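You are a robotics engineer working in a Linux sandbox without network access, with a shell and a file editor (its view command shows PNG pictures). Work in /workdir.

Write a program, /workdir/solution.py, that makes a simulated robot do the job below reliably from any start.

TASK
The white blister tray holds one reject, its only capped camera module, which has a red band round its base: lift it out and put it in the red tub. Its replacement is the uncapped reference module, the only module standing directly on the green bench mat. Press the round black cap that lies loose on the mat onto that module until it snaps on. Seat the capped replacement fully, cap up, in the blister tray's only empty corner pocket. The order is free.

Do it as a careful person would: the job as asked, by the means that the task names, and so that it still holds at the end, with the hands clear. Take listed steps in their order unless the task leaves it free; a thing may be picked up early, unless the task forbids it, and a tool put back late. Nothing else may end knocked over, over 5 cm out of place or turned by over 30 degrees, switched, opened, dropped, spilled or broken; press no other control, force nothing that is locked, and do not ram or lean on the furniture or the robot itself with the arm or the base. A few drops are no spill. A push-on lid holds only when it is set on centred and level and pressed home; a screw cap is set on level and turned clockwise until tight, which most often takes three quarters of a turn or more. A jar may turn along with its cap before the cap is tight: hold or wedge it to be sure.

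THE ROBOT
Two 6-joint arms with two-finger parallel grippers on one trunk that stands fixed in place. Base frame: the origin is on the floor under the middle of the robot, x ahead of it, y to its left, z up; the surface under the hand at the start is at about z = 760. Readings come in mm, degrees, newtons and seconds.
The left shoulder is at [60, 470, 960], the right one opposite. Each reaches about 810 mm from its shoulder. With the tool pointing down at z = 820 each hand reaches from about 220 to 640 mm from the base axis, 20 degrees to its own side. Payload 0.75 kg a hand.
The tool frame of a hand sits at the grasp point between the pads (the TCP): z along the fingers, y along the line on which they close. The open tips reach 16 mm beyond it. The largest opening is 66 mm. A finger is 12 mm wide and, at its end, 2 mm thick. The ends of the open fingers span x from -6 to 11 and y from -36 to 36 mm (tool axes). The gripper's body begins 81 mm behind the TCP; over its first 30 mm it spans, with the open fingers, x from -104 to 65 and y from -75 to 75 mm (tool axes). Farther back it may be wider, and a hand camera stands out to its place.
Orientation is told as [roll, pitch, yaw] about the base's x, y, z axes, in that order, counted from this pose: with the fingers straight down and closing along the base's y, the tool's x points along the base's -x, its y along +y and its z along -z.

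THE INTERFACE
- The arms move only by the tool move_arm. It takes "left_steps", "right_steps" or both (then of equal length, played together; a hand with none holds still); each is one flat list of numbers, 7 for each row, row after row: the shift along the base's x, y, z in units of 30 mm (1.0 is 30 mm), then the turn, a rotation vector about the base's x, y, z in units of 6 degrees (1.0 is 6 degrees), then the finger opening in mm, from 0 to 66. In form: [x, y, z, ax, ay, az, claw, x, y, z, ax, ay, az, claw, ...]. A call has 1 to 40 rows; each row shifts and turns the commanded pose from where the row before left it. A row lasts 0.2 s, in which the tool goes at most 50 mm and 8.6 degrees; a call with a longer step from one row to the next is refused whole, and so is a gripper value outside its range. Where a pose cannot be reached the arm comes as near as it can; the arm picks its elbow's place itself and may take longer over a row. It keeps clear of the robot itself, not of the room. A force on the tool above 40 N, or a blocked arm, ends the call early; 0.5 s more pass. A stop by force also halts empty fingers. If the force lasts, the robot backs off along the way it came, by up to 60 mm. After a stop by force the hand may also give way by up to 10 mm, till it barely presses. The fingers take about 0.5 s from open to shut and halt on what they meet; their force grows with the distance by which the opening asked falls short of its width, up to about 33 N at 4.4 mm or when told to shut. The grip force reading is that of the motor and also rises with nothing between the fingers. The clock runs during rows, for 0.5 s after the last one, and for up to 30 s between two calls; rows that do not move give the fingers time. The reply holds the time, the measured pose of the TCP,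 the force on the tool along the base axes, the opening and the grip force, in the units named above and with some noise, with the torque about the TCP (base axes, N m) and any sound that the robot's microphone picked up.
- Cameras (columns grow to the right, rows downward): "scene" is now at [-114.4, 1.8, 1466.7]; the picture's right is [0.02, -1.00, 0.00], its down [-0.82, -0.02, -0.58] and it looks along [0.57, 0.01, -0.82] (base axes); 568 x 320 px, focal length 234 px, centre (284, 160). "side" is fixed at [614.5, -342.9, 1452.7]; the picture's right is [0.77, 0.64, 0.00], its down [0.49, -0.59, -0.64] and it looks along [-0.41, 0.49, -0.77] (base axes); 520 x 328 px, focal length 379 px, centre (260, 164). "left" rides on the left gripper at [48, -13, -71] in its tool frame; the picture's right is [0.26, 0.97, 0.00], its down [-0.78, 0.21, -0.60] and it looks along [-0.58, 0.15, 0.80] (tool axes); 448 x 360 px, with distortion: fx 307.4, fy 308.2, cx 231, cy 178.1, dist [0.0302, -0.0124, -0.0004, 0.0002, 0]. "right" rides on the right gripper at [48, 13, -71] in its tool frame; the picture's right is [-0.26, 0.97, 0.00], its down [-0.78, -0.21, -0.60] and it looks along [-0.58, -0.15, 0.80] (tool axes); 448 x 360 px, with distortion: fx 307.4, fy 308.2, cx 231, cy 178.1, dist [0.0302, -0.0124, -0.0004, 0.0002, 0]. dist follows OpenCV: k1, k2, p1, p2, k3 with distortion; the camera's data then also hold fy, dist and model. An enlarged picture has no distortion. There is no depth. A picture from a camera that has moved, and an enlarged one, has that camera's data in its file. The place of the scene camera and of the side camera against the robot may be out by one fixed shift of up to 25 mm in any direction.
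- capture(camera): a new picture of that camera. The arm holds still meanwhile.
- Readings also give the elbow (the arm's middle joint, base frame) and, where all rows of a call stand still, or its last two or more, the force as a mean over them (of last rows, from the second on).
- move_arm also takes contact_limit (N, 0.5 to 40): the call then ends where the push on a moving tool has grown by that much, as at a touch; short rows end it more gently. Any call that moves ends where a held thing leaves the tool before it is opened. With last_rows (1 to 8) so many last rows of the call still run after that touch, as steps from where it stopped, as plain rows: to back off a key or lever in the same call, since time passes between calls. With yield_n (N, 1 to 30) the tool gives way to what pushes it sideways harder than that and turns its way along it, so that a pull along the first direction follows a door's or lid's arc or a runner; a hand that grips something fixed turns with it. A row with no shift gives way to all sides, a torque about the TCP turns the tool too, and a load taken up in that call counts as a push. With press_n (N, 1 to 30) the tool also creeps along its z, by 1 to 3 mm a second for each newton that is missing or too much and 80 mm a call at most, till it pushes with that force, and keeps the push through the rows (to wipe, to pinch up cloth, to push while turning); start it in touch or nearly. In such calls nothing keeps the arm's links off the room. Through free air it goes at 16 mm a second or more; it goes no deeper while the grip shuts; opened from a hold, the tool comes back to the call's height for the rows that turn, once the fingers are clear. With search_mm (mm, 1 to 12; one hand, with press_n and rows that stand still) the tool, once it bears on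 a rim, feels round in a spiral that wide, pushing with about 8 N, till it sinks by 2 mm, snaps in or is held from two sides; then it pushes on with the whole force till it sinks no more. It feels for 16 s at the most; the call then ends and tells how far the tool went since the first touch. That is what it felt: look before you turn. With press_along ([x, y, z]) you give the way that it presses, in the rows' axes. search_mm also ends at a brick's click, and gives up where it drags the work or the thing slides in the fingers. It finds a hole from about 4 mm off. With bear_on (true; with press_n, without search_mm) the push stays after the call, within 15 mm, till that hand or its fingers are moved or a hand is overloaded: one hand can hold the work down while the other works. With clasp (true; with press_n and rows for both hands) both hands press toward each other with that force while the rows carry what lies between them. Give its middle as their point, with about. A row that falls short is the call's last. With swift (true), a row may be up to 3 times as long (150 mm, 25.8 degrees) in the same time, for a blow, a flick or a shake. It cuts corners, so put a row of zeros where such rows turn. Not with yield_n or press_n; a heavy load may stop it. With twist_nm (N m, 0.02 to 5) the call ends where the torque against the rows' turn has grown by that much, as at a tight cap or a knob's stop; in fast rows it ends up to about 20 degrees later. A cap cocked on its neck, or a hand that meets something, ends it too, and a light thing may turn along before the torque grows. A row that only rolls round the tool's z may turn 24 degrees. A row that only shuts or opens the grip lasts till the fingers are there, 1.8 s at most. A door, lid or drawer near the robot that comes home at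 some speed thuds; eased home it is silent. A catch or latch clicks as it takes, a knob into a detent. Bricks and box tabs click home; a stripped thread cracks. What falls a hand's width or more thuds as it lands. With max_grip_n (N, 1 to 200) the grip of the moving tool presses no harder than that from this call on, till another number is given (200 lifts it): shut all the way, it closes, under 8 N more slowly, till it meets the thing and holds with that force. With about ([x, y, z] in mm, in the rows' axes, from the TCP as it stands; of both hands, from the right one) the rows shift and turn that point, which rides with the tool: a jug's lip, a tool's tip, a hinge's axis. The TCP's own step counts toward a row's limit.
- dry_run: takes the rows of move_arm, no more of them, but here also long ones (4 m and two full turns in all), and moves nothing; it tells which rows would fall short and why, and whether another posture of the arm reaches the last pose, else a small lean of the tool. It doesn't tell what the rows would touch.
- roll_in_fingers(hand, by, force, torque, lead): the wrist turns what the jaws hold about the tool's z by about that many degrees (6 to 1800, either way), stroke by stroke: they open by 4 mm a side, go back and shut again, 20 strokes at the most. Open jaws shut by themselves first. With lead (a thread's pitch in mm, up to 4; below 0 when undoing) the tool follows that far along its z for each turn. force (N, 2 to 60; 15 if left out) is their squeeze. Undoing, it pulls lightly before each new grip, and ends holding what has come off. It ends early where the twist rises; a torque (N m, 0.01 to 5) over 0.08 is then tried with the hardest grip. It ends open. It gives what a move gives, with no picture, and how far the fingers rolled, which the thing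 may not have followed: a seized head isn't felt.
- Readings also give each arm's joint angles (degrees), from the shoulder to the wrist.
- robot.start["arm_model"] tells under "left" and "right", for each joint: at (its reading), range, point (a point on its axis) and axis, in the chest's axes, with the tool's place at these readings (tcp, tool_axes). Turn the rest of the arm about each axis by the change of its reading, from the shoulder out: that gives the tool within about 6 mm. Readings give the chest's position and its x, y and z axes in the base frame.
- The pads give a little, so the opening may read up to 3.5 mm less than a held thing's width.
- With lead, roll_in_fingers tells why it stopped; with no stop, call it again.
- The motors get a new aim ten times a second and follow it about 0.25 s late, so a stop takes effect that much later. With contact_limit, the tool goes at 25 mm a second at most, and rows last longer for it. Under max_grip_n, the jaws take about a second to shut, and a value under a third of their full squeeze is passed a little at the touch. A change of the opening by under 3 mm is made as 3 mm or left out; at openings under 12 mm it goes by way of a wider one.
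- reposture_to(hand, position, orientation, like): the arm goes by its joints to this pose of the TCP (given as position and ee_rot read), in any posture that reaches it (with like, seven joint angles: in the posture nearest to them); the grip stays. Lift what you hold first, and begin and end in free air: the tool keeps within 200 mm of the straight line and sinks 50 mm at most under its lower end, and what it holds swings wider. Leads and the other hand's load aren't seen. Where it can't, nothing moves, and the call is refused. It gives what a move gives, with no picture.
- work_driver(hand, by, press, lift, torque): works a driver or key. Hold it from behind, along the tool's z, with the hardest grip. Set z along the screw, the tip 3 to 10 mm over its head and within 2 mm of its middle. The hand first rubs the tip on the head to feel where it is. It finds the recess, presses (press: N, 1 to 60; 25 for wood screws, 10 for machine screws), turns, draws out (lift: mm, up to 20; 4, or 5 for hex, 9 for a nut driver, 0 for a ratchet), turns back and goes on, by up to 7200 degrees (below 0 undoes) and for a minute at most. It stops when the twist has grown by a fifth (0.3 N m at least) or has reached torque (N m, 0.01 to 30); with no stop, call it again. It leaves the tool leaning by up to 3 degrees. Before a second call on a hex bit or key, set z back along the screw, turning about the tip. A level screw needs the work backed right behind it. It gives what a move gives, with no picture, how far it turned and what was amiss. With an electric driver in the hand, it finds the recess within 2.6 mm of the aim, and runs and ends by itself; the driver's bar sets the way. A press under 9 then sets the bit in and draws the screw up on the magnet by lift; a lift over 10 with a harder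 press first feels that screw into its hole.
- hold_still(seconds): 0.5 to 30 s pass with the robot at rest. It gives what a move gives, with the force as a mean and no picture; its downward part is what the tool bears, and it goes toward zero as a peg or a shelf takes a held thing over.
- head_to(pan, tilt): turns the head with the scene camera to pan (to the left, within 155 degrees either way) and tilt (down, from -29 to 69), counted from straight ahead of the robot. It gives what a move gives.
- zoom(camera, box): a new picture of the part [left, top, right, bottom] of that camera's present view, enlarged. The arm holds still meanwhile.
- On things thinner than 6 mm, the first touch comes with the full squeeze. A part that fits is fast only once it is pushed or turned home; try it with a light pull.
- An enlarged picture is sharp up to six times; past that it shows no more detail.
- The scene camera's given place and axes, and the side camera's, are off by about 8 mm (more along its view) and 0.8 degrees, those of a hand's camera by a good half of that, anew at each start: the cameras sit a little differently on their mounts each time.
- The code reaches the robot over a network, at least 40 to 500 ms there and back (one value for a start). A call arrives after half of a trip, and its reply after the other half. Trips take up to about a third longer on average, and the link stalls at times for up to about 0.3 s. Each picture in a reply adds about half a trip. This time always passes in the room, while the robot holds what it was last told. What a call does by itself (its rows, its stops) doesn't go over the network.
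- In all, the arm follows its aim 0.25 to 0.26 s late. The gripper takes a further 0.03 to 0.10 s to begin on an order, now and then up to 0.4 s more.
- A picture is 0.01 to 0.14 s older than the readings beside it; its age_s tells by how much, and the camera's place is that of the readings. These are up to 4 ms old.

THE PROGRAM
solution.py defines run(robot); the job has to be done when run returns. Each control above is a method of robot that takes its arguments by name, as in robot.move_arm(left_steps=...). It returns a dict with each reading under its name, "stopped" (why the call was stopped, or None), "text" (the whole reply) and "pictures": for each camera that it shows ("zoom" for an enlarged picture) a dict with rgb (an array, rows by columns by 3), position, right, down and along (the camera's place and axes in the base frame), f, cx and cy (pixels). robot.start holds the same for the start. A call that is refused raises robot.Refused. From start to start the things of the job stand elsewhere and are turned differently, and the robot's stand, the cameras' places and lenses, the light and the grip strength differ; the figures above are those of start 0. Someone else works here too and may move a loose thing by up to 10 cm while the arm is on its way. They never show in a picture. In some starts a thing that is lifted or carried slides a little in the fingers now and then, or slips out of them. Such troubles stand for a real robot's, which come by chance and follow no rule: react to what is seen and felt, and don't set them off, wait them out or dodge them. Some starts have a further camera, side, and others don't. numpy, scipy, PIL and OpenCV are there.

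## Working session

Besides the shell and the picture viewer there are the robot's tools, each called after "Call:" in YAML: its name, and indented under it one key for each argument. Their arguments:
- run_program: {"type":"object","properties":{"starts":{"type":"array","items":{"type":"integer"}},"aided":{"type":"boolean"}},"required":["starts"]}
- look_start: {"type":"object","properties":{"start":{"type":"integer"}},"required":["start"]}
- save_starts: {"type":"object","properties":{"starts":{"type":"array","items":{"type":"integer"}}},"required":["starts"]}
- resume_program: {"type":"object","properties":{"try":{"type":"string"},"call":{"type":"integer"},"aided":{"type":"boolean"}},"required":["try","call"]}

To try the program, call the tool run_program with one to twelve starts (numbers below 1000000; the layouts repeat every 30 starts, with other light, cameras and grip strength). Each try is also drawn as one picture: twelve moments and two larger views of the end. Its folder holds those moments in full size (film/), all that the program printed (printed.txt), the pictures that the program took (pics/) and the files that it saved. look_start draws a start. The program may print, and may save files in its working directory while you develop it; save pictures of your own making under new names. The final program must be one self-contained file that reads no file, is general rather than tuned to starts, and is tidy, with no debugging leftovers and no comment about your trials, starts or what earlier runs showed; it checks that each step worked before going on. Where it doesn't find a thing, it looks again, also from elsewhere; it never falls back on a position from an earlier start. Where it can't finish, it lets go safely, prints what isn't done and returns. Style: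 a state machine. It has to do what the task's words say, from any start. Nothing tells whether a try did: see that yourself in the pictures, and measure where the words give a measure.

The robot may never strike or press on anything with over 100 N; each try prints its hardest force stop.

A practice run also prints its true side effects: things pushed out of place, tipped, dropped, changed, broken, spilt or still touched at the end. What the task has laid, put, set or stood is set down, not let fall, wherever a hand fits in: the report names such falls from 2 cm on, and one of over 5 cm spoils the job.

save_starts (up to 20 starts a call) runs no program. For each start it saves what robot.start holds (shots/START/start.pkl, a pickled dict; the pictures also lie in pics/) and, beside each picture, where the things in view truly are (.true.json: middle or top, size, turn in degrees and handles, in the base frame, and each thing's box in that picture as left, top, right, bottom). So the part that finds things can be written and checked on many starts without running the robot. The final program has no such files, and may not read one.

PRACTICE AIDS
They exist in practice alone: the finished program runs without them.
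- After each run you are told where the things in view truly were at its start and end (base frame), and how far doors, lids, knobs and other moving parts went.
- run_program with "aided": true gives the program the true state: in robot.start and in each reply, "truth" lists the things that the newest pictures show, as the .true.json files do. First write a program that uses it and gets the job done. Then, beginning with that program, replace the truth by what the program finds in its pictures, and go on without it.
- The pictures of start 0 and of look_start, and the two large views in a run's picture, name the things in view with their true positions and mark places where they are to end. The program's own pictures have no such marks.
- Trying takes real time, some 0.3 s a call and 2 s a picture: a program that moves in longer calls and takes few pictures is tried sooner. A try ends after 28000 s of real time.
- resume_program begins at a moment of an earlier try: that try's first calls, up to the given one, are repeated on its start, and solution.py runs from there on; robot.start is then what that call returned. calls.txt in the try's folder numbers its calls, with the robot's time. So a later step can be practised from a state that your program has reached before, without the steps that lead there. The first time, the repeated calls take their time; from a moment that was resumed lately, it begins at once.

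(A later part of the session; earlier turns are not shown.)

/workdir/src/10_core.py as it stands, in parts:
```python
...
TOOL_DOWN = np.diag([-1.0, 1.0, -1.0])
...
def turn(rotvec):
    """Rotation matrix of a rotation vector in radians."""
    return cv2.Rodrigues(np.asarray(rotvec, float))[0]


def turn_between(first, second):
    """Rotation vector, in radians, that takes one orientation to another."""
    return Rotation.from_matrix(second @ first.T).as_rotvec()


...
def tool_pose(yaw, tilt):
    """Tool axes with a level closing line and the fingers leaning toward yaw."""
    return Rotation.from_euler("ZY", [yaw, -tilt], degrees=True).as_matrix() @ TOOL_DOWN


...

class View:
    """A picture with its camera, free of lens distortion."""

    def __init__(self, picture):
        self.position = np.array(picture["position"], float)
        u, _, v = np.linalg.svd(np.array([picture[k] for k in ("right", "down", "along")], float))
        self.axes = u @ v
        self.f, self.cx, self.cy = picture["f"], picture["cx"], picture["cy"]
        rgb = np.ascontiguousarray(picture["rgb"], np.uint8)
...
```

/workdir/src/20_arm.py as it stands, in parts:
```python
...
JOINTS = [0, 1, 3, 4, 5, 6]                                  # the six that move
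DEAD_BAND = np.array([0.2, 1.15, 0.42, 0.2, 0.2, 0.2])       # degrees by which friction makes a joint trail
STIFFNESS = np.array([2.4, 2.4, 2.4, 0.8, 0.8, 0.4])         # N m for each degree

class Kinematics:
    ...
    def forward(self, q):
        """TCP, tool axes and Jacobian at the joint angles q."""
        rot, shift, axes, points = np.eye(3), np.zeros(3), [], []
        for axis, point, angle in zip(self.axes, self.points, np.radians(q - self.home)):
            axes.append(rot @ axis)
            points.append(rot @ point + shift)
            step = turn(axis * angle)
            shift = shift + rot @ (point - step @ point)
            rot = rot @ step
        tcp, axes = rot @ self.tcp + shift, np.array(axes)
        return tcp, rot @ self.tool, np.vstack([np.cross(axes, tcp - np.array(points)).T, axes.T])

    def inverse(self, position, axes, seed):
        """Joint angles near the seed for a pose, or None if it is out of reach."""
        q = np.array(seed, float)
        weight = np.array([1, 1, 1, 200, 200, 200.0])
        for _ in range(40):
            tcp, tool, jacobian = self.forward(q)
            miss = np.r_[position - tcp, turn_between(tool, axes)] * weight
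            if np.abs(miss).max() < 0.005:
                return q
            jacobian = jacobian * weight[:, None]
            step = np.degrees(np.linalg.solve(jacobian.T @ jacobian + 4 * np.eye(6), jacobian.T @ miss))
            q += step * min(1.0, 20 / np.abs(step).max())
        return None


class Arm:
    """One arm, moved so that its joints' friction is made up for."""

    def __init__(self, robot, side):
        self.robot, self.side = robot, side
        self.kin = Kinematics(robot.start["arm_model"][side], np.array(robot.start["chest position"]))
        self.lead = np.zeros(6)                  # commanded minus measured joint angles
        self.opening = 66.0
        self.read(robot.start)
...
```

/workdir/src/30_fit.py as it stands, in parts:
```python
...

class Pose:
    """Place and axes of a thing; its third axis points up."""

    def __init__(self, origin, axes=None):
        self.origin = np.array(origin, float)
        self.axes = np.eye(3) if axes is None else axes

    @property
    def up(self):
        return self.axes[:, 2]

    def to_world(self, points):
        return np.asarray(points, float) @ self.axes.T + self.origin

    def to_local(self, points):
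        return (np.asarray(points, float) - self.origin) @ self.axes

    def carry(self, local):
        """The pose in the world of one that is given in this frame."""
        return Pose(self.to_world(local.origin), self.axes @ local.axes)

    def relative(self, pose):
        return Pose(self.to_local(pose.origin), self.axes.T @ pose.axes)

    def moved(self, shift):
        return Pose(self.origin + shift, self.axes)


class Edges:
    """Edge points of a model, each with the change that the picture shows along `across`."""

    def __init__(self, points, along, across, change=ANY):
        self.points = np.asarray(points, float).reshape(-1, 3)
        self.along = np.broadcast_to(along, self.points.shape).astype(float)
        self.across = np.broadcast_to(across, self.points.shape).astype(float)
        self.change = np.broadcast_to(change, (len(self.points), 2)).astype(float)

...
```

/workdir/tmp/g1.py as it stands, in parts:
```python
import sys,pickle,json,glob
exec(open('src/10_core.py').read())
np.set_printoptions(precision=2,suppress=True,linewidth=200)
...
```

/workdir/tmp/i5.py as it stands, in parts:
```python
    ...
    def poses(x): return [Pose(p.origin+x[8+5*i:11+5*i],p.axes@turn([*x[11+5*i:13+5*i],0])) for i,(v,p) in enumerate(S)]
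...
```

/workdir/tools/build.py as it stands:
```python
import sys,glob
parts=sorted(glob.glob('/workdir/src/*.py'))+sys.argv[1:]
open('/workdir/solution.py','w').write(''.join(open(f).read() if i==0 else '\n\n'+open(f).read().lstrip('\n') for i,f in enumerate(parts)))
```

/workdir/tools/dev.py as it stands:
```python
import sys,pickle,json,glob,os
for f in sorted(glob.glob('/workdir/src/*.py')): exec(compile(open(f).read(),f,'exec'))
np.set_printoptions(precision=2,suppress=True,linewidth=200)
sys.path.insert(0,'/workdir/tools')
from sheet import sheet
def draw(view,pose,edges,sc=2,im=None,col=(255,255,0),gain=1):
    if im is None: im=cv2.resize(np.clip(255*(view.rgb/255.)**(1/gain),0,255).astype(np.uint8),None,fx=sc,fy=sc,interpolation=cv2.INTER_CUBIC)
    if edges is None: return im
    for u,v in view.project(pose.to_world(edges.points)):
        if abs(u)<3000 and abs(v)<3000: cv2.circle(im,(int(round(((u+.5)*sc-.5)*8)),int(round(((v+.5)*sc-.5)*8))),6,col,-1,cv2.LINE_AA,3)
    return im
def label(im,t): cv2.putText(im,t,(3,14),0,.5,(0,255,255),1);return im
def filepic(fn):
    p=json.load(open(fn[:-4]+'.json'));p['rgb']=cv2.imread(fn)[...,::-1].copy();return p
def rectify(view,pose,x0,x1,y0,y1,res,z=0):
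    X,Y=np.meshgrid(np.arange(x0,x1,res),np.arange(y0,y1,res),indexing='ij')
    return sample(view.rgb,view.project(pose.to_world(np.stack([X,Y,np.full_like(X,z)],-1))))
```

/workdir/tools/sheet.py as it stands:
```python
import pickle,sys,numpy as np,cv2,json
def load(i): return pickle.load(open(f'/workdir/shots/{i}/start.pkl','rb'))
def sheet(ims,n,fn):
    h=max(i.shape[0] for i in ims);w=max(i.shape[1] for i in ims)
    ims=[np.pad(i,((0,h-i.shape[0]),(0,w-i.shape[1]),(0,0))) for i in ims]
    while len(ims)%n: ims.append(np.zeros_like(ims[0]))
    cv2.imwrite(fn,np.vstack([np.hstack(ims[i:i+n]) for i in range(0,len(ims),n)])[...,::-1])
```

Call:
run_program:
  starts: [0]
  aided: true

```text
start 0: the program ran to its end; ended at 100 s after 58 calls; force stops 0; side effects: none; picture: runs/006_start0/film.png
truly, at the start (base frame, mm): red-banded reject module middle [432.0, -153.0, 771.0], turned -90.0 degrees; reject tub middle [326.0, 44.0, 777.0], turned -179.0 degrees; reference module middle [406.0, 35.0, 770.0], turned -52.0 degrees; fourth end pocket top [432.0, -86.0, 761.0], turned 90.0 degrees; round cap middle [432.0, -153.0, 778.0], turned -90.0 degrees; camera module middle [432.0, -220.0, 771.0], turned 90.0 degrees; camera module middle [431.0, -254.0, 771.0], turned 89.0 degrees; camera module middle [466.0, -221.0, 771.0], turned 88.0 degrees; camera module middle [500.0, -120.0, 771.0], turned 90.0 degrees; camera module middle [500.0, -154.0, 771.0], turned 88.0 degrees; camera module middle [499.0, -86.0, 771.0], turned 91.0 degrees; camera module middle [499.0, -187.0, 771.0], turned 98.0 degrees; camera module middle [466.0, -254.0, 771.0], turned 85.0 degrees; camera module middle [500.0, -221.0, 771.0], turned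 93.0 degrees; round cap middle [470.0, 130.0, 766.0], turned -90.0 degrees; camera module middle [533.0, -154.0, 771.0], turned 95.0 degrees
truly, at the end (base frame, mm): red-banded reject module middle [432.0, -153.0, 771.0], turned -90.0 degrees; reject tub middle [326.0, 44.0, 777.0], turned -179.0 degrees; reference module middle [406.0, 35.0, 770.0], turned -52.0 degrees; fourth end pocket top [432.0, -86.0, 761.0], turned 90.0 degrees; round cap middle [470.0, 130.0, 766.0], turned -90.0 degrees; camera module middle [499.0, -86.0, 771.0], turned 91.0 degrees; round cap middle [664.0, 34.0, 785.0], turned -150.0 degrees; round cap middle [432.0, -153.0, 778.0], turned -90.0 degrees; camera module middle [664.0, 34.0, 778.0], turned -150.0 degrees; camera module middle [533.0, -86.0, 771.0], turned 89.0 degrees; round cap middle [657.0, -1.0, 785.0], turned 80.0 degrees; camera module middle [657.0, -1.0, 778.0], turned 80.0 degrees; camera module middle [567.0, -86.0, 771.0], turned 85.0 degrees; camera module middle [432.0, -220.0, 771.0], turned 90.0 degrees; round cap middle [698.0, 42.0, 785.0], turned -145.0 degrees; camera module middle [698.0, 42.0, 778.0], turned -145.0 degrees
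   4.5 -2.4] q [40.01 25.61 97.84  0.52 40.39 -0.91] tau [-0.41  1.    4.28 -0.04  2.18  0.05]
back     [ 4.1  4.3 -2.3] q [40.01 25.64 97.78  0.56 40.43 -1.03] tau [-0.34  0.57  3.53 -0.02  1.86  0.03]
back     [ 3.6  3.7 -2.3] q [40.12 25.68 97.69  0.46 40.58 -0.75] tau [-0.33  1.26  5.29 -0.01  2.75  0.03]
back     [ 3.5  3.1 -2.3] q [40.19 25.68 97.7   0.44 40.46 -0.67] tau [-0.54  0.81  4.81 -0.05  2.7   0.06]
fwd      [ 4.3  2.4 -2.5] q [40.2  25.87 97.42  0.43 40.56 -0.66] tau [-0.27  1.16  5.41 -0.01  2.85  0.03]
fwd      [ 4.6  2.  -2.3] q [40.21 25.93 97.28  0.43 40.64 -0.64] tau [-0.31  1.02  4.89 -0.05  2.6  -0.  ]
fwd      [ 4.8  1.7 -2.5] q [40.21 26.   97.19  0.47 40.65 -0.77] tau [-0.26  1.31  5.56 -0.    2.93  0.02]
fwd      [ 5.1  1.4 -2.2] q [40.22 26.04 97.06  0.47 40.75 -0.76] tau [-0.05  0.97  4.8   0.02  2.57  0.01]
fwd      [ 5.6  1.1 -2. ] q [40.2  26.11 96.89  0.47 40.84 -0.78] tau [0.02 0.87 4.52 0.04 2.51 0.04]
fwd      [ 5.9  0.5 -2.3] q [40.24 26.24 96.74  0.46 40.87 -0.73] tau [0.28 1.17 5.56 0.08 2.99 0.04]
fwd      [ 6.3  0.3 -2.1] q [40.22 26.24 96.71  0.46 40.8  -0.75] tau [0.37 0.97 4.8  0.11 2.55 0.02]
fwd      [ 6.9  0.3 -1.9] q [40.19 26.29 96.57  0.44 40.88 -0.67] tau [0.29 0.55 4.08 0.11 2.25 0.03]
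fwd      [ 7.   0.3 -2.1] q [40.18 26.33 96.56  0.44 40.86 -0.68] tau [-0.07  1.23  5.34 -0.    2.85  0.04]
fwd      [ 7.3 -0.1 -2.4] q [40.19 26.48 96.35  0.43 41.02 -0.66] tau [0.45 1.19 5.57 0.16 2.98 0.04]
fwd      [ 7.7 -0.3 -2.2] q [40.18 26.48 96.31  0.44 40.95 -0.68] tau [0.45 0.94 4.82 0.13 2.61 0.02]
fwd      [ 8.2  0.1 -2.5] q [40.08 26.58 96.2   0.52 41.08 -0.93] tau [ 0.49  1.16  5.25  0.08  2.8  -0.01]
time: 99.8
left_position: [438.2, 150.1, 847.5]
left_ee_rot: [-0.2, -16.2, -40.6]
left_force: [-13.1, 10.4, 1.0]
left_mean force: [-13.1, 9.75, 0.8]
left_moment: [-0.14, -0.25, 0.01]
left_width: 66.0
left_gripper_force: 0.0
left_joint angles: [40.1, 26.6, 0.0, 96.2, 0.5, 41.1, -0.9]
left_elbow: [203.0, 348.9, 1202.0]
right_position: [329.0, -132.5, 1021.0]
right_ee_rot: [-0.5, 0.1, 0.0]
right_force: [0.7, -0.1, -0.3]
right_mean force: [0.39, 0.39, 0.24]
right_moment: [0.0, 0.0, 0.0]
right_width: 66.0
right_gripper_force: 0.2
right_joint angles: [51.5, 14.6, 0.0, 78.1, -0.2, 87.7, 51.5]
right_elbow: [143.0, -366.0, 1234.9]
left joints allow a turn about the tool's z of: [170.0, -170.0]
chest position: [0.0, -0.0, 960.0]
chest axes: [[1.0, 0.0, 0.0], [0.0, 1.0, 0.0], [0.0, 0.0, 1.0]]
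head pan, tilt: [1.1, 54.9]
```

```bash
cd /workdir; head -48 runs/006_start0/printed.txt
```

```text
arr      [-0.5  0.7 19.7] q [40.79 23.92 95.49  0.14 45.84 -0.15] tau [-0.34  4.11  2.66 -0.01  0.23  0.06]
zero     [-0.2  0.3 20.2] q [40.8  23.91 95.42  0.14 45.82 -0.14] tau [-0.56  4.    2.56 -0.11  0.23  0.01]
zero     [-0.3  0.1 21. ] q [40.82 23.79 95.45  0.17 45.8  -0.24] tau [-0.44  3.47  1.95 -0.08  0.03 -0.01]
zero     [ 0.2 -0.3 21.6] q [40.81 23.8  95.33  0.17 45.81 -0.24] tau [-0.41  3.29  1.53 -0.07 -0.18  0.01]
zero     [ 0.6 -0.6 22.3] q [40.85 23.77 95.25  0.01 45.83 -0.1 ] tau [-0.32  3.    1.18 -0.05 -0.29  0.01]
down     [-3.2  2.1 -3.4] q [40.96 25.88 97.23 -0.17 42.53  0.14] tau [-0.55 -3.09 -3.09 -0.15 -0.84 -0.01]
zero     [-4.4  3.1 -5. ] q [40.96 25.84 97.64 -0.18 42.26  0.15] tau [-0.44 -2.82 -2.91 -0.12 -0.82 -0.01]
zero     [-4.7  3.2 -5.5] q [40.98 25.89 97.65 -0.18 42.3   0.17] tau [-0.34 -2.57 -2.42 -0.06 -0.62 -0.  ]
zero     [-4.7  3.2 -5.7] q [40.98 25.92 97.66 -0.18 42.27  0.17] tau [-0.39 -2.23 -1.95 -0.08 -0.43 -0.02]
zero     [-5.   3.3 -6.1] q [40.99 25.96 97.66 -0.19 42.33  0.19] tau [-0.45 -1.91 -1.51 -0.07 -0.24  0.03]
hold10   [-6.1  3.5 -8. ] q [41.1  26.09 97.82 -0.34 42.23  0.31] tau [-0.26 -1.41 -0.62 -0.08  0.08 -0.01]
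open     [-6.4  3.7 -8.1] q [41.11 26.09 97.83 -0.34 42.33  0.32] tau [-0.16 -0.05  2.3  -0.06  1.26 -0.01]
open     [-5.7  3.1 -8. ] q [41.11 26.14 97.76 -0.34 42.15  0.32] tau [ 0.07 -0.71  0.65  0.03  0.39  0.01]
open     [-5.8  3.2 -8.2] q [41.11 26.13 97.81 -0.34 42.1   0.32] tau [ 0.03 -0.34  1.02  0.02  0.56 -0.  ]
open     [-5.9  3.3 -8.3] q [41.11 26.17 97.76 -0.34 42.22  0.31] tau [-0.03 -0.43  0.91 -0.02  0.49  0.02]
obl      [ 1.5  5.  -1.9] q [40.23 25.51 97.76  0.23 41.28 -0.76] tau [ 0.23  1.95 -1.78 -0.1  -1.48 -0.13]
step     [ 2.   5.3 -1.7] q [40.16 25.43 97.89  0.26 41.03 -0.86] tau [ 0.47  1.09 -2.97  0.   -1.96 -0.1 ]
step     [ 2.9  5.3 -1.3] q [40.06 25.41 97.87  0.38 40.86 -0.85] tau [ 0.62  0.21 -4.75  0.1  -2.83 -0.04]
step     [ 3.4  5.7 -1.2] q [39.97 25.38 97.93  0.41 40.74 -0.96] tau [ 0.53 -0.05 -4.3   0.05 -2.49 -0.05]
step     [ 3.5  6.  -1.3] q [39.93 25.37 97.96  0.43 40.71 -1.01] tau [ 0.65  0.24 -3.63  0.05 -2.16 -0.07]
step     [ 3.6  6.  -1.3] q [39.92 25.3  98.13  0.44 40.41 -1.02] tau [ 0.44 -0.26 -4.44  0.04 -2.49 -0.05]
step     [ 3.8  6.  -1.3] q [39.91 25.28 98.19  0.45 40.28 -1.05] tau [ 0.38 -0.45 -4.4  -0.01 -2.4  -0.05]
step     [ 4.2  6.2 -1.5] q [39.85 25.25 98.34  0.48 39.96 -1.13] tau [ 0.65 -0.81 -4.45  0.12 -2.33 -0.03]
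step     [ 4.4  6.1 -1.5] q [39.84 25.24 98.38  0.49 39.83 -1.14] tau [ 0.4  -0.67 -2.93  0.05 -1.44 -0.03]
relax    [ 4.3  6.2 -1.6] q [39.84 25.23 98.42  0.49 39.8  -1.14] tau [-0.05 -0.82  0.66 -0.    0.58  0.02]
zero     [ 4.3  6.2 -1.8] q [39.84 25.25 98.43  0.49 39.77 -1.14] tau [-0.09 -0.93  0.75 -0.04  0.66 -0.01]
zero     [ 4.3  6.2 -1.9] q [39.84 25.26 98.43  0.49 39.76 -1.14] tau [ 0.01 -0.83  0.82 -0.08  0.7  -0.05]
zero     [ 4.3  6.2 -2.3] q [39.84 25.34 98.36  0.49 39.85 -1.14] tau [-0.05 -0.76  0.67 -0.07  0.6  -0.04]
open     [ 4.2  6.2 -2.4] q [39.85 25.34 98.38  0.48 39.82 -1.13] tau [ 0.   -0.46  1.11 -0.07  0.63 -0.05]
open     [ 4.2  6.2 -2.5] q [39.85 25.35 98.39  0.48 39.81 -1.13] tau [ 0.05 -0.38  1.13 -0.05  0.6  -0.04]
open     [ 4.1  6.2 -2.7] q [39.86 25.4  98.33  0.48 39.92 -1.12] tau [ 0.04 -0.32  1.23 -0.06  0.67 -0.05]
open     [ 4.   6.2 -2.8] q [39.87 25.4  98.35  0.47 39.9  -1.11] tau [-0.04 -0.33  1.27 -0.06  0.68 -0.03]
back     [ 3.5  6.5 -3. ] q [39.88 25.42 98.33  0.46 40.11 -1.08] tau [-0.41  0.56  3.07 -0.14  1.55 -0.02]
back     [ 3.6  6.3 -2.9] q [39.89 25.44 98.27  0.46 40.15 -1.07] tau [ 0.14  0.44  2.96  0.    1.52 -0.01]
back     [ 3.7  6.2 -2.8] q [39.9  25.45 98.22  0.45 40.18 -1.07] tau [-0.19  0.22  2.62 -0.1   1.39 -0.03]
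back     [ 3.7  6.1 -2.8] q [39.91 25.46 98.21  0.45 40.18 -1.05] tau [-0.48  0.92  4.23 -0.16  2.23 -0.02]
back     [ 4.   5.8 -2.5] q [39.91 25.49 98.08  0.45 40.28 -1.04] tau [-0.25  0.53  3.42 -0.12  1.82 -0.04]
back     [ 4.1  5.6 -2.4] q [39.92 25.51 98.02  0.44 40.32 -1.03] tau [-0.37  0.96  4.17 -0.08  2.15  0.02]
back     [ 4.2  5.3 -2.2] q [39.94 25.54 97.93  0.43 40.38 -1.  ] tau [-0.17  0.72  3.71 -0.06  1.93 -0.03]
back     [ 3.8  4.8 -2.6] q [40.   25.58 97.95  0.52 40.32 -0.92] tau [-0.44  1.15  5.28 -0.07  2.81  0.05]
back     [ 4.   4.5 -2.4] q [40.01 25.61 97.84  0.52 40.39 -0.91] tau [-0.41  1.    4.28 -0.04  2.18  0.05]
back     [ 4.1  4.3 -2.3] q [40.01 25.64 97.78  0.56 40.43 -1.03] tau [-0.34  0.57  3.53 -0.02  1.86  0.03]
back     [ 3.6  3.7 -2.3] q [40.12 25.68 97.69  0.46 40.58 -0.75] tau [-0.33  1.26  5.29 -0.01  2.75  0.03]
back     [ 3.5  3.1 -2.3] q [40.19 25.68 97.7   0.44 40.46 -0.67] tau [-0.54  0.81  4.81 -0.05  2.7   0.06]
fwd      [ 4.3  2.4 -2.5] q [40.2  25.87 97.42  0.43 40.56 -0.66] tau [-0.27  1.16  5.41 -0.01  2.85  0.03]
fwd      [ 4.6  2.  -2.3] q [40.21 25.93 97.28  0.43 40.64 -0.64] tau [-0.31  1.02  4.89 -0.05  2.6  -0.  ]
fwd      [ 4.8  1.7 -2.5] q [40.21 26.   97.19  0.47 40.65 -0.77] tau [-0.26  1.31  5.56 -0.    2.93  0.02]
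fwd      [ 5.1  1.4 -2.2] q [40.22 26.04 97.06  0.47 40.75 -0.76] tau [-0.05  0.97  4.8   0.02  2.57  0.01]
```

```bash
cd /workdir; python3 - <<'E'
s=open('src/20_arm.py').read()
a=s.index("class Arm:")
s=s[:a]+'''class Slack:
    """Learns how far each joint's command has to lead it: a middle value plus or minus a dead band."""

    def __init__(self):
        self.value = np.c_[np.zeros(6), DEAD_BAND]
        self.doubt = np.array([np.diag([0.3 * band, 0.3 * band]) ** 2 for band in DEAD_BAND])

    def lead(self, sense):
        return self.value[:, 0] + sense * self.value[:, 1]

    def forget(self, middle, band):
        self.doubt += np.array([np.diag([middle * size, band * size]) ** 2 for size in DEAD_BAND])

    def learn(self, sense, shortfall):
        for joint in np.flatnonzero(sense):
            row, doubt = np.array([1.0, sense[joint]]), self.doubt[joint]
            gain = doubt @ row / (row @ doubt @ row + JOINT_NOISE[joint] ** 2)
            self.value[joint] += gain * shortfall[joint]
            self.doubt[joint] = doubt - np.outer(gain, row @ doubt)
        self.value[:, 1] = np.clip(self.value[:, 1], 0.25 * DEAD_BAND, 2.5 * DEAD_BAND)


class Arm:
    """One arm, moved so that its joints' friction is made up for."""

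    def __init__(self, robot, side):
        self.robot, self.side = robot, side
        self.kin = Kinematics(robot.start["arm_model"][side], np.array(robot.start["chest position"]))
        self.slack = Slack()
        self.opening = 66.0
        self.read(robot.start)
        self.command = self.q.copy()

    def read(self, reply):
        self.reply = reply
        turned = Rotation.from_euler("xyz", reply[self.side + "_ee_rot"], degrees=True).as_matrix()
        self.tool = Pose(reply[self.side + "_position"], turned @ TOOL_DOWN)
        self.width = reply[self.side + "_width"]
        self.force = np.array(reply.get(self.side + "_mean force", reply[self.side + "_force"]), float)
        angles = np.array(reply[self.side + "_joint angles"])[JOINTS]
        solved = self.kin.inverse(self.tool, angles)
        self.q = angles if solved is None else solved

    def play(self, commands, **options):
        """Sends joint commands as rows of move_arm."""
        pose, rows = self.kin.forward(self.command)[0], []
        for q in commands:
            following = self.kin.forward(q)[0]
            shift, spin = following.origin - pose.origin, np.degrees(turn_between(pose.axes, following.axes))
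            parts = int(max(np.linalg.norm(shift) / 48, np.linalg.norm(spin) / 8.2)) + 1
            rows += [[*(shift / parts / 30), *(spin / parts / 6), self.opening]] * parts
            pose = following
        self.command = commands[-1]
        for first in range(0, len(rows), 40):
            steps = [float(x) for row in rows[first:first + 40] for x in row]
            self.read(self.robot.move_arm(**{self.side + "_steps": steps}, **options))
            if self.reply["stopped"]:
                self.command = self.q + self.slack.lead(0)
                self.slack.forget(1.0, 0.0)
                raise Setback(f"the {self.side} arm was stopped: {self.reply['stopped']}")

    def path(self, poses, pace):
        """Joint angles along straight lines through the poses, easing in and out."""
        pose, q, path = self.tool, self.q, []
        for goal in poses:
            shift, spin = goal.origin - pose.origin, turn_between(pose.axes, goal.axes)
            count = int(max(np.linalg.norm(shift) / pace, np.degrees(np.linalg.norm(spin)) / 4.5)) + 1
            shares = np.arange(1, count + 1) / count
            if count > 2:
                shares = np.r_[0.4 / count, shares[:-1], 1 - 0.35 / count, 1 - 0.1 / count, 1.0]
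            for share in shares:
                q = self.kin.inverse(Pose(pose.origin + shift * share, turn(spin * share) @ pose.axes), q)
                if q is None:
                    raise Setback(f"the {self.side} arm cannot reach {np.round(goal.origin)}")
                path.append(q)
            pose = goal
        return path

    def drive(self, path, free=True):
        """Leads the joints along a path and then lets them rest in the middle of their dead band."""
        start = anchor = self.q
        sense, commands = np.zeros(6), []
        for q in path:
            moving = np.abs(q - anchor) > JOINT_NOISE / 2
            sense, anchor = np.where(moving, np.sign(q - anchor), sense), np.where(moving, q, anchor)
            commands.append(q + self.slack.lead(sense))
        self.play(commands + [commands[-1]] * 2 + [path[-1] + self.slack.lead(0)] * 2)
        if free:
            travel = min(1.0, np.abs(path[-1] - start).max() / 30)
            stuck = (np.abs(self.q - start) < JOINT_NOISE) & (np.abs(path[-1] - start) > 1.5 * JOINT_NOISE)
            self.slack.forget(0.04 + 0.3 * travel, 0.03 + 0.15 * travel)
            self.slack.learn(sense, path[-1] - self.q + stuck * sense * 0.1 * DEAD_BAND)

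    def go(self, *poses, within=3.0, pace=22.0):
        """Moves through the poses, and corrects until the last is reached within so many mm."""
        goal = poses[-1]
        self.drive(self.path(poses, pace))
        for _ in range(8):
            miss, skew = goal.origin - self.tool.origin, np.linalg.norm(turn_between(self.tool.axes, goal.axes))
            if np.linalg.norm(miss) < within and math.degrees(skew) < 0.4 + within / 2:
                break
            if np.linalg.norm(miss) > 30:
                raise Setback(f"the {self.side} arm fell short of {np.round(goal.origin)}")
            if math.degrees(skew) < 0.4 + within / 2:
                step = np.degrees(np.linalg.solve(self.kin.forward(self.q)[1][:3, :3], miss))
                self.drive([self.q + np.r_[step, 0, 0, 0]])
            else:
                self.drive(self.path([goal], pace))

    def set_opening(self, opening, **options):
        self.opening = float(opening)
        self.play([self.command] * 3, **options)


class Setback(Exception):
    """A step went wrong; the job is looked over again."""
'''
s=s.replace('''STIFFNESS =''','''JOINT_NOISE = np.array([0.02, 0.03, 0.04, 0.06, 0.06, 0.08])  # degrees
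STIFFNESS =''')
s=s.replace('"""TCP, tool axes and Jacobian at the joint angles q."""','"""Pose of the tool and its Jacobian at the joint angles q."""')
s=s.replace("return tcp, rot @ self.tool, np.vstack","return Pose(tcp, rot @ self.tool), np.vstack")
s=s.replace("def inverse(self, position, axes, seed):","def inverse(self, goal, seed):").replace("tcp, tool, jacobian = self.forward(q)\n            miss = np.r_[position - tcp, turn_between(tool, axes)] * weight","pose, jacobian = self.forward(q)\n            miss = np.r_[goal.origin - pose.origin, turn_between(pose.axes, goal.axes)] * weight")
open('src/20_arm.py','w').write(s)
f=open('src/30_fit.py').read()
a=f.index("class Pose:");b=f.index("class Edges:")
pose=f[a:b];open('src/30_fit.py','w').write(f[:a]+f[b:])
c=open('src/10_core.py').read();c=c.replace("class View:",pose+"class View:");open('src/10_core.py','w').write(c)
E
cat > tmp/expB.py <<'E'
def az(arm,P): return math.degrees(math.atan2(P[1]-arm.kin.shoulder[1],P[0]-arm.kin.shoulder[0]))
def run(robot):
    np.set_printoptions(precision=2,suppress=True,linewidth=200)
    L=Arm(robot,'left');G=[None]
    d0=L.drive
    def drive(path,free=True):
        d0(path,free);print('   ',L.tool.origin-G[0].origin,np.degrees(turn_between(G[0].axes,L.tool.axes)),'m',L.slack.value[:,0],'d',L.slack.value[:,1])
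    L.drive=drive
    def go(P,R,w,**k):
        G[0]=Pose(P,R);print('go',P,w);L.go(G[0],within=w,**k)
    go(np.array([270,380,980.]),tool_pose(-25,0),3)
    P=np.array([480,210,790.]);R=tool_pose(az(L,P),20)
    go(P+[0,0,90],R,2);go(P+[0,0,40],R,1);go(P+[1,2,20],R,.4);go(P+[1,1,10],R,.3);go(P+[0,1.5,6],R,.3);go(P+[.5,.5,6],R,.3);go(P+[.5,.5,7],R,.3)
    for k in range(2): L.read(robot.hold_still(seconds=3));print('hold',L.tool.origin-G[0].origin)
    L.set_opening(0,max_grip_n=200);print('shut',L.tool.origin-G[0].origin)
    # down to the mat
    L.drive=d0
    for k in range(14):
        g=Pose(L.tool.origin-[0,0,3],R);L.drive(L.path([g],5),False);e=L.tool.origin-g.origin;print('dn',L.tool.origin,e,L.force)
        if e[2]>1.8: break
    q0=L.q.copy();p0=L.tool;J=L.kin.forward(q0)[1]
    for F in (0,4,8,12,16,20,24,16,8,0):
        c=q0+L.slack.lead(0)+J.T@[0,0,-F,0,0,0]/1000/STIFFNESS
        L.play([c]*4);print('F',F,L.tool.origin-p0.origin,np.degrees(turn_between(p0.axes,L.tool.axes)),'dq',L.q-q0,'lead',c-L.slack.lead(0)-L.q,L.force,L.reply['left_moment'])
    print(J.T@[0,0,-1,0,0,0]/1000)
    L.drive=drive;go(P+[0,0,40],R,1)
E
python3 tools/build.py tmp/expB.py
```

```text
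(no output)
```

Call:
run_program:
  starts: [0]
  aided: true

```text
start 0: the program ran to its end; ended at 157 s after 77 calls; force stops 0; side effects: none; picture: runs/007_start0/film.png
truly, at the start (base frame, mm): red-banded reject module middle [432.0, -153.0, 771.0], turned -90.0 degrees; reject tub middle [326.0, 44.0, 777.0], turned -179.0 degrees; reference module middle [406.0, 35.0, 770.0], turned -52.0 degrees; fourth end pocket top [432.0, -86.0, 761.0], turned 90.0 degrees; round cap middle [432.0, -153.0, 778.0], turned -90.0 degrees; camera module middle [432.0, -220.0, 771.0], turned 90.0 degrees; camera module middle [431.0, -254.0, 771.0], turned 89.0 degrees; camera module middle [466.0, -221.0, 771.0], turned 88.0 degrees; camera module middle [500.0, -120.0, 771.0], turned 90.0 degrees; camera module middle [500.0, -154.0, 771.0], turned 88.0 degrees; camera module middle [499.0, -86.0, 771.0], turned 91.0 degrees; camera module middle [499.0, -187.0, 771.0], turned 98.0 degrees; camera module middle [466.0, -254.0, 771.0], turned 85.0 degrees; camera module middle [500.0, -221.0, 771.0], turned 93.0 degrees; round cap middle [470.0, 130.0, 766.0], turned -90.0 degrees; camera module middle [533.0, -154.0, 771.0], turned 95.0 degrees
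truly, at the end (base frame, mm): red-banded reject module middle [432.0, -153.0, 771.0], turned -90.0 degrees; reject tub middle [326.0, 44.0, 777.0], turned -179.0 degrees; reference module middle [406.0, 35.0, 770.0], turned -52.0 degrees; fourth end pocket top [432.0, -86.0, 761.0], turned 90.0 degrees; round cap middle [470.0, 130.0, 766.0], turned -90.0 degrees; round cap middle [664.0, 34.0, 785.0], turned -150.0 degrees; camera module middle [664.0, 34.0, 778.0], turned -150.0 degrees; round cap middle [432.0, -153.0, 778.0], turned -90.0 degrees; round cap middle [698.0, 42.0, 785.0], turned -145.0 degrees; round cap middle [657.0, -1.0, 785.0], turned 80.0 degrees; camera module middle [698.0, 42.0, 778.0], turned -145.0 degrees; camera module middle [657.0, -1.0, 778.0], turned 80.0 degrees; camera module middle [432.0, -220.0, 771.0], turned 90.0 degrees; camera module middle [431.0, -254.0, 771.0], turned 89.0 degrees; camera module middle [466.0, -221.0, 771.0], turned 88.0 degrees; camera module middle [500.0, -120.0, 771.0], turned 90.0 degrees
-0.7  0.2  0.1]
shut [-0.7  0.2  0.1]
dn [479.7 209.8 795. ] [-0.1 -0.9  0.9] [ 5.5 -3.1 -1.5]
dn [479.1 210.5 792.4] [-0.6  0.7  0.4] [ 1.6 -0.1 -0.4]
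dn [479.3 210.1 791. ] [ 0.2 -0.4  1.6] [ 6.2 -4.6 -1.8]
dn [478.8 209.5 789.2] [-0.5 -0.6  1.2] [-1.8 -0.8 -0.7]
dn [478.8 209.8 786.4] [0.  0.3 0.2] [ 2.4  0.2 -1.5]
dn [479.  209.1 784.3] [ 0.2 -0.7  0.9] [ 6.6 -4.6 -0.9]
dn [478.7 209.  782.2] [-0.3 -0.1  0.9] [-2.6  0.6 -2.1]
dn [478.4 208.1 780. ] [-0.3 -0.9  0.8] [ 0.4 -1.7 -1. ]
dn [479.8 207.5 779.4] [ 1.4 -0.6  2.4] [ 2.4 -1.3 -0.9]
F 0 [ 0.2 -0.2  0.2] [-0.05 -0.08  0.  ] dq [ 0.01 -0.02  0.01 -0.01 -0.1   0.02] lead [-0.01  0.02 -0.01  0.01  0.1  -0.02] [ 4.99 -2.76 -1.6 ] [0.14, 0.18, -0.02]
F 4 [-0.3 -0.3  0. ] [-0.08  0.05 -0.04] dq [ 0.01 -0.01  0.03  0.23 -0.01 -0.2 ] lead [-0.01  0.84  0.44 -0.23  0.36  0.2 ] [12.35 -7.32  1.66] [0.04, 0.18, 0.06]
F 8 [-0.5 -0.2 -0.1] [-0.21  0.01 -0.07] dq [-0.04 -0.06  0.17  0.52 -0.22 -0.5 ] lead [ 0.04  1.71  0.77 -0.52  0.92  0.5 ] [11.7  -6.72  6.14] [-0.32, -0.33, 0.04]
F 12 [-1.   0.2 -0.4] [-0.34 -0.02 -0.01] dq [-0.08 -0.13  0.43  0.72 -0.5  -0.63] lead [ 0.08  2.6   0.98 -0.72  1.55  0.63] [ 15.81 -10.14  11.92] [-0.33, -0.41, 0.11]
F 16 [-1.3  0.2 -0.5] [-0.18 -0.12 -0.04] dq [ 0.02 -0.15  0.5   0.23 -0.55 -0.18] lead [-0.02  3.45  1.38 -0.23  1.95  0.18] [ 19.28 -11.94  15.28] [-0.26, -0.11, 0.1]
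F 20 [-1.4  0.3 -0.7] [-0.26 -0.07 -0.07] dq [-0.03 -0.14  0.53  0.52 -0.6  -0.5 ] lead [ 0.03  4.26  1.81 -0.52  2.34  0.5 ] [ 24.21 -15.43  21.15] [0.11, 0.27, 0.02]
F 24 [-1.5  0.3 -0.8] [-0.34 -0.02 -0.01] dq [-0.05 -0.14  0.56  0.7  -0.62 -0.6 ] lead [ 0.05  5.09  2.26 -0.7   2.72  0.6 ] [ 20.44 -12.6   24.71] [-0.37, -0.5, 0.07]
F 16 [-1.8  0.6 -0.6] [-0.05 -0.09  0.1 ] dq [ 0.08 -0.19  0.58 -0.15 -0.49  0.31] lead [-0.08  3.49  1.3   0.15  1.89 -0.31] [11.11 -6.75 17.23] [-0.34, -0.3, 0.13]
F 8 [-1.9  0.9 -0.4] [-0.13 -0.04  0.06] dq [ 0.   -0.25  0.64  0.16 -0.49 -0.05] lead [-0.    1.9   0.3  -0.16  1.19  0.05] [ 4.06 -3.02  7.15] [-0.36, -0.31, 0.1]
F 0 [-1.9  1.  -0.1] [-0.08  0.05 -0.04] dq [-0.03 -0.27  0.57  0.27 -0.3  -0.27] lead [ 0.03  0.27 -0.57 -0.27  0.3   0.27] [-6.23  3.9  -1.58] [-0.18, -0.25, 0.01]
[ 0.    0.5   0.28 -0.    0.07 -0.  ]
go [480. 210. 830.] 1
    [ 0.1  1.1 -0.3] [0.19 0.12 0.09] m [ 0.46 -0.04 -0.83 -1.97 -0.1   2.28] d [0.08 1.09 0.31 0.43 0.16 0.27]
    [0.3 0.4 0. ] [ 0.21 -0.01  0.13] m [ 0.47 -0.04 -0.83 -1.97 -0.1   2.28] d [0.08 1.09 0.31 0.43 0.16 0.27]
```

```bash
cd /workdir; cat runs/007_start0/printed.txt | head -40
```

```text
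go [270. 380. 980.] 3
    [-1.4  2.3  6.1] [-0.81  0.16  0.1 ] m [ 0.67  0.55  0.31 -0.41 -0.61  0.51] d [0.05 0.82 0.6  0.44 0.5  0.05]
    [-1.1  0.5  0.8] [-0.41  2.18 -0.28] m [ 0.85  0.55  0.39 -0.41 -0.61  0.51] d [0.22 0.82 0.53 0.44 0.5  0.05]
    [-1.1 -0.3  1.4] [-0.51  0.57 -0.4 ] m [ 0.99  0.56  0.48 -0.62 -0.79  0.88] d [0.33 0.81 0.6  0.5  0.5  0.35]
go [480. 210. 880.] 2
    [-8.4 -4.9 -8.4] [-0.03  0.84 -1.01] m [ 0.42  0.28 -0.29 -1.03 -0.41  1.16] d [0.16 0.72 0.85 0.5  0.37 0.22]
    [-0.8  0.3 -5.1] [-0.8   0.49  0.02] m [ 0.5  -0.07 -0.31 -1.03 -0.41  1.16] d [0.08 1.06 0.86 0.5  0.37 0.22]
    [-0.2 -1.2 -0.4] [-1.46 -0.04  0.01] m [ 0.49 -0.09 -0.31 -1.03 -0.41  1.16] d [0.09 1.07 0.86 0.5  0.37 0.22]
    [-0.1  0.1  0.3] [-0.13 -0.04 -0.27] m [ 0.53 -0.04 -0.36 -1.14 -0.36  1.36] d [0.12 1.11 0.88 0.5  0.42 0.36]
go [480. 210. 830.] 1
    [-5.4  2.1 -3.5] [ 0.1   0.52 -0.21] m [ 0.51  0.15 -0.96 -1.28 -0.24  1.49] d [0.11 1.17 0.37 0.5  0.33 0.45]
    [-2.4 -0.9 -1.2] [-0.4   0.25 -0.31] m [ 0.46  0.14 -1.04 -1.28 -0.24  1.49] d [0.15 1.17 0.44 0.5  0.33 0.45]
    [ 0.1 -2.1  1. ] [-0.95 -0.12 -0.22] m [ 0.43  0.14 -1.03 -1.28 -0.24  1.49] d [0.17 1.17 0.44 0.5  0.33 0.45]
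    [-0.8 -2.6 -1.1] [-0.35  0.33 -0.11] m [ 0.38 -0.02 -0.96 -1.48 -0.26  1.59] d [0.14 1.09 0.39 0.5  0.32 0.5 ]
    [ 0.1 -1.1 -0.5] [-0.56  0.34  0.02] m [ 0.38 -0.09 -0.91 -1.48 -0.26  1.59] d [0.14 1.16 0.43 0.5  0.32 0.5 ]
    [ 0.7 -0.2  0.4] [-0.69  0.31 -0.01] m [ 0.4  -0.11 -0.88 -1.48 -0.26  1.59] d [0.12 1.17 0.45 0.5  0.32 0.5 ]
go [481. 212. 810.] 0.4
    [-2.6  0.1  1.1] [-0.16  0.1  -0.01] m [ 0.37  0.16 -1.09 -1.55 -0.23  1.62] d [0.1  1.33 0.34 0.5  0.29 0.5 ]
    [-1.8 -1.3 -1. ] [-0.5   0.08 -0.01] m [ 0.33  0.18 -1.23 -1.55 -0.23  1.62] d [0.13 1.34 0.45 0.5  0.29 0.5 ]
    [ 2.2 -2.1  2.5] [-1.03 -0.42  0.21] m [ 0.33  0.21 -1.12 -1.55 -0.23  1.62] d [0.13 1.32 0.37 0.5  0.29 0.5 ]
    [-0.2  0.8 -1.7] [ 0.03  0.22 -0.27] m [ 0.39  0.1  -1.13 -1.65 -0.23  1.75] d [0.18 1.25 0.37 0.5  0.29 0.5 ]
    [ 1.2 -1.4  1.8] [-0.64 -0.31 -0.58] m [ 0.42  0.18 -1.13 -1.65 -0.23  1.75] d [0.2  1.19 0.37 0.5  0.29 0.5 ]
    [ 1.8 -0.6  0.1] [-0.34 -0.38  0.02] m [ 0.45  0.13 -1.11 -1.69 -0.13  1.79] d [0.21 1.16 0.36 0.5  0.37 0.5 ]
    [ 0.4 -0.7  0.4] [-0.48 -0.41 -0.21] m [ 0.45  0.15 -1.12 -1.69 -0.13  1.79] d [0.22 1.15 0.35 0.5  0.37 0.5 ]
    [-2.1  0.  -0.8] [-0.06  0.27  0.09] m [ 0.43  0.2  -1.24 -1.74 -0.12  1.79] d [0.2  1.18 0.44 0.5  0.37 0.5 ]
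    [-0.1 -0.8 -0.8] [-0.4   0.25 -0.01] m [ 0.45  0.11 -1.22 -1.74 -0.12  1.79] d [0.18 1.13 0.42 0.5  0.37 0.5 ]
go [481. 211. 800.] 0.3
    [ 0.4 -1.   1.6] [-0.26 -0.07 -0.01] m [ 0.45  0.2  -1.19 -1.8  -0.13  1.82] d [0.18 1.17 0.44 0.5  0.38 0.5 ]
    [-0.9 -0.7 -1.9] [-0.08  0.4  -0.04] m [ 0.42  0.05 -1.15 -1.8  -0.13  1.82] d [0.21 1.1  0.47 0.5  0.38 0.5 ]
    [ 0.3 -0.8 -1.4] [-0.4   0.25 -0.01] m [ 0.42 -0.13 -1.13 -1.8  -0.13  1.82] d [0.21 1.26 0.48 0.5  0.38 0.5 ]
    [ 1.3 -1.4  2.1] [-0.66 -0.18 -0.01] m [ 0.4  -0.06 -1.09 -1.8  -0.13  1.82] d [0.22 1.21 0.5  0.5  0.38 0.5 ]
    [-1.2  0.2 -0.6] [ 0.11  0.17 -0.14] m [ 0.39 -0.05 -1.13 -1.82 -0.14  1.85] d [0.21 1.22 0.48 0.5  0.37 0.5 ]
    [ 1.9 -1.2  0.8] [-0.32 -0.16 -0.21] m [ 0.42 -0.1  -1.02 -1.82 -0.14  1.85] d [0.19 1.19 0.38 0.5  0.37 0.5 ]
    [ 0.1 -1.1  1.4] [-0.34 -0.02 -0.44] m [ 0.42 -0.04 -1.   -1.82 -0.14  1.85] d [0.19 1.14 0.4  0.5  0.37 0.5 ]
    [-0.3  0.3 -0.5] [-0.11 -0.17 -0.34] m [ 0.45 -0.01 -1.09 -1.87 -0.14  1.94] d [0.21 1.16 0.35 0.5  0.37 0.5 ]
    [ 0.1 -2.1  0.6] [-0.35 -0.37 -0.78] m [ 0.42 -0.02 -1.04 -1.87 -0.14  1.94] d [0.19 1.17 0.31 0.5  0.37 0.5 ]
go [480.  211.5 796. ] 0.3
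    [ 1.6 -1.5  1.4] [-0.39 -0.46  0.22] m [ 0.39  0.01 -1.02 -1.87 -0.03  1.9 ] d [0.21 1.19 0.32 0.5  0.28 0.48]
    [-1.3 -0.3 -1.2] [-0.03  0.49 -0.34] m [ 0.41 -0.07 -1.   -1.87 -0.1   2.2 ] d [0.2  1.14 0.34 0.5  0.23 0.21]
    [ 0.8 -1.7  1. ] [-0.45 -0.19 -0.14] m [ 0.41 -0.05 -0.96 -1.99 -0.04  2.28] d [0.2  1.13 0.36 0.5  0.19 0.26]
```

```bash
cd /workdir; ls runs/007_start0; python3 - <<'E'
exec(open('/workdir/tools/dev.py').read())
for r in ('005_start0',):
    m,T,D=pickle.load(open(f'/workdir/runs/{r}/data.pkl','rb'))
    for p,d in zip(D[8:],D[9:]):
        if np.linalg.norm(d['pic']['position']-p['pic']['position'])<4:
            print(d['tag'][-8:],d['pic']['position']-p['pic']['position'],np.degrees(turn_between(View(p['pic']).axes.T,View(d['pic']).axes.T)).round(3).tolist())
E
```

```text
calls.txt
film
film.png
pics
printed.txt
solution.py
ule_80_z [0.1 0.  0. ] [0.007, -0.009, -0.006]
ule_50_z [0. 0. 0.] [0.004, -0.004, 0.005]
ule_38_z [0.  0.  0.1] [0.006, -0.007, -0.006]
ket_80_z [0.1 0.1 0.1] [0.003, -0.004, 0.007]
ket_50_z [0.  0.1 0. ] [0.005, -0.01, 0.006]
ket_38_z [0.1 0.1 0. ] [0.01, -0.009, -0.002]
ers_66_z [0.  0.  0.1] [0.008, -0.005, -0.007]
ers_66_z [ 0.  -0.1  0.1] [0.006, -0.004, -0.002]
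ngers_44 [-0.1 -0.3 -0.4] [0.132, -0.117, 0.029]
ers_44_z [ 0.  -0.1  0.1] [0.006, -0.006, -0.002]
ers_44_z [0. 0. 0.] [0.007, -0.001, -0.003]
ngers_24 [ 0.2 -0.5  0. ] [-0.117, -0.15, 0.009]
ers_24_z [-0.1  0.   0.1] [0.005, -0.005, 0.005]
ingers_0 [-0.1  0.   0.1] [0.088, -0.066, 0.013]
gers_0_z [0. 0. 0.] [0.007, -0.008, 0.0]
cap_80_z [0.2 0.  0.1] [-0.013, -0.014, 0.005]
cap_50_z [0.1 0.  0.1] [-0.01, -0.008, 0.006]
cap_38_z [-0.1  0.1 -0.2] [0.022, 0.022, -0.01]
ule_80_z [ 0.1 -0.1  0.1] [-0.021, -0.016, -0.007]
ule_50_z [0.1 0.  0.1] [-0.024, -0.011, 0.02]
ule_38_z [-0.1  0.   0. ] [0.002, 0.002, -0.001]
ers_66_z [0.  0.1 0.1] [-0.001, 0.002, 0.005]
ers_66_z [-0.1  0.   0. ] [-0.003, 0.002, 0.004]
ngers_44 [-0.2  0.7 -0.2] [-0.076, -0.046, -0.026]
ers_44_z [0.  0.1 0. ] [-0.001, 0.002, 0.004]
ers_44_z [0.  0.1 0.1] [-0.0, 0.0, 0.003]
ngers_24 [0.1 0.2 0.3] [-0.055, -0.045, 0.011]
ers_24_z [0.  0.  0.1] [-0.012, -0.01, 0.009]
ingers_0 [ 0.2 -0.1 -0.2] [-0.162, -0.123, -0.06]
gers_0_z [0.  0.  0.1] [0.002, 0.0, 0.005]
```

```bash
cd /workdir; cat > tmp/expC.py <<'E'
def az(arm,P): return math.degrees(math.atan2(P[1]-arm.kin.shoulder[1],P[0]-arm.kin.shoulder[0]))
def run(robot):
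    np.set_printoptions(precision=2,suppress=True,linewidth=200,sign=' ',floatmode='fixed')
    L=Arm(robot,'left')
    v=View(robot.start['pictures']['left']);mount=Pose(v.position,v.axes.T).relative(L.tool)
    def precise():
        v=View(robot.capture(camera='left')['pictures']['left']);t=Pose(v.position,v.axes.T).carry(mount);return L.kin.inverse(t,L.q),t
    P=np.array([480,210,850.]);R=tool_pose(az(L,P),20)
    path=L.path([Pose(P,R)],22);L.play(path+[path[-1]]*2)
    c0=L.command.copy();last=[precise()]
    def step(tag,cmds):
        L.play(cmds);q,t=precise();print(tag.ljust(6),'c-c0',cmds[0]-c0,'dq',q-last[0][0],'c-q',cmds[0]-q,'dp',t.origin-last[0][1].origin,L.force.round(0));last[0]=q,t
    for k in range(6): step('zero',[c0]*3)
    c=c0.copy()
    for j,size,first in ((0,.05,.4),(1,.06,2.4),(2,.1,1.0)):
        e=np.eye(6)[j];c=c+e*first;step(f'j{j}',[c]*3)
        for k in range(7): c=c+e*size;step(f'j{j}',[c]*3)
        c=c-e*first/2;step('relax',[c]*3)
    for j,amps in ((1,(.9,1.1,1.2,1.3,1.4,1.5,-.9,-1.1,-1.2,-1.3,-1.4,-1.5)),(2,(.3,.4,.5,.6,.7,-.3,-.4,-.5,-.6,-.7)),(0,(.1,.15,.2,.25,.3,-.1,-.15,-.2,-.25,-.3))):
        e=np.eye(6)[j]
        for a in amps:
            q=last[0][0];step(f'p{j}',[c+e*a]*3+[c]*2);c=c+e*(last[0][0]-q)
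E
python3 tools/build.py tmp/expC.py
```

```text
(no output)
```

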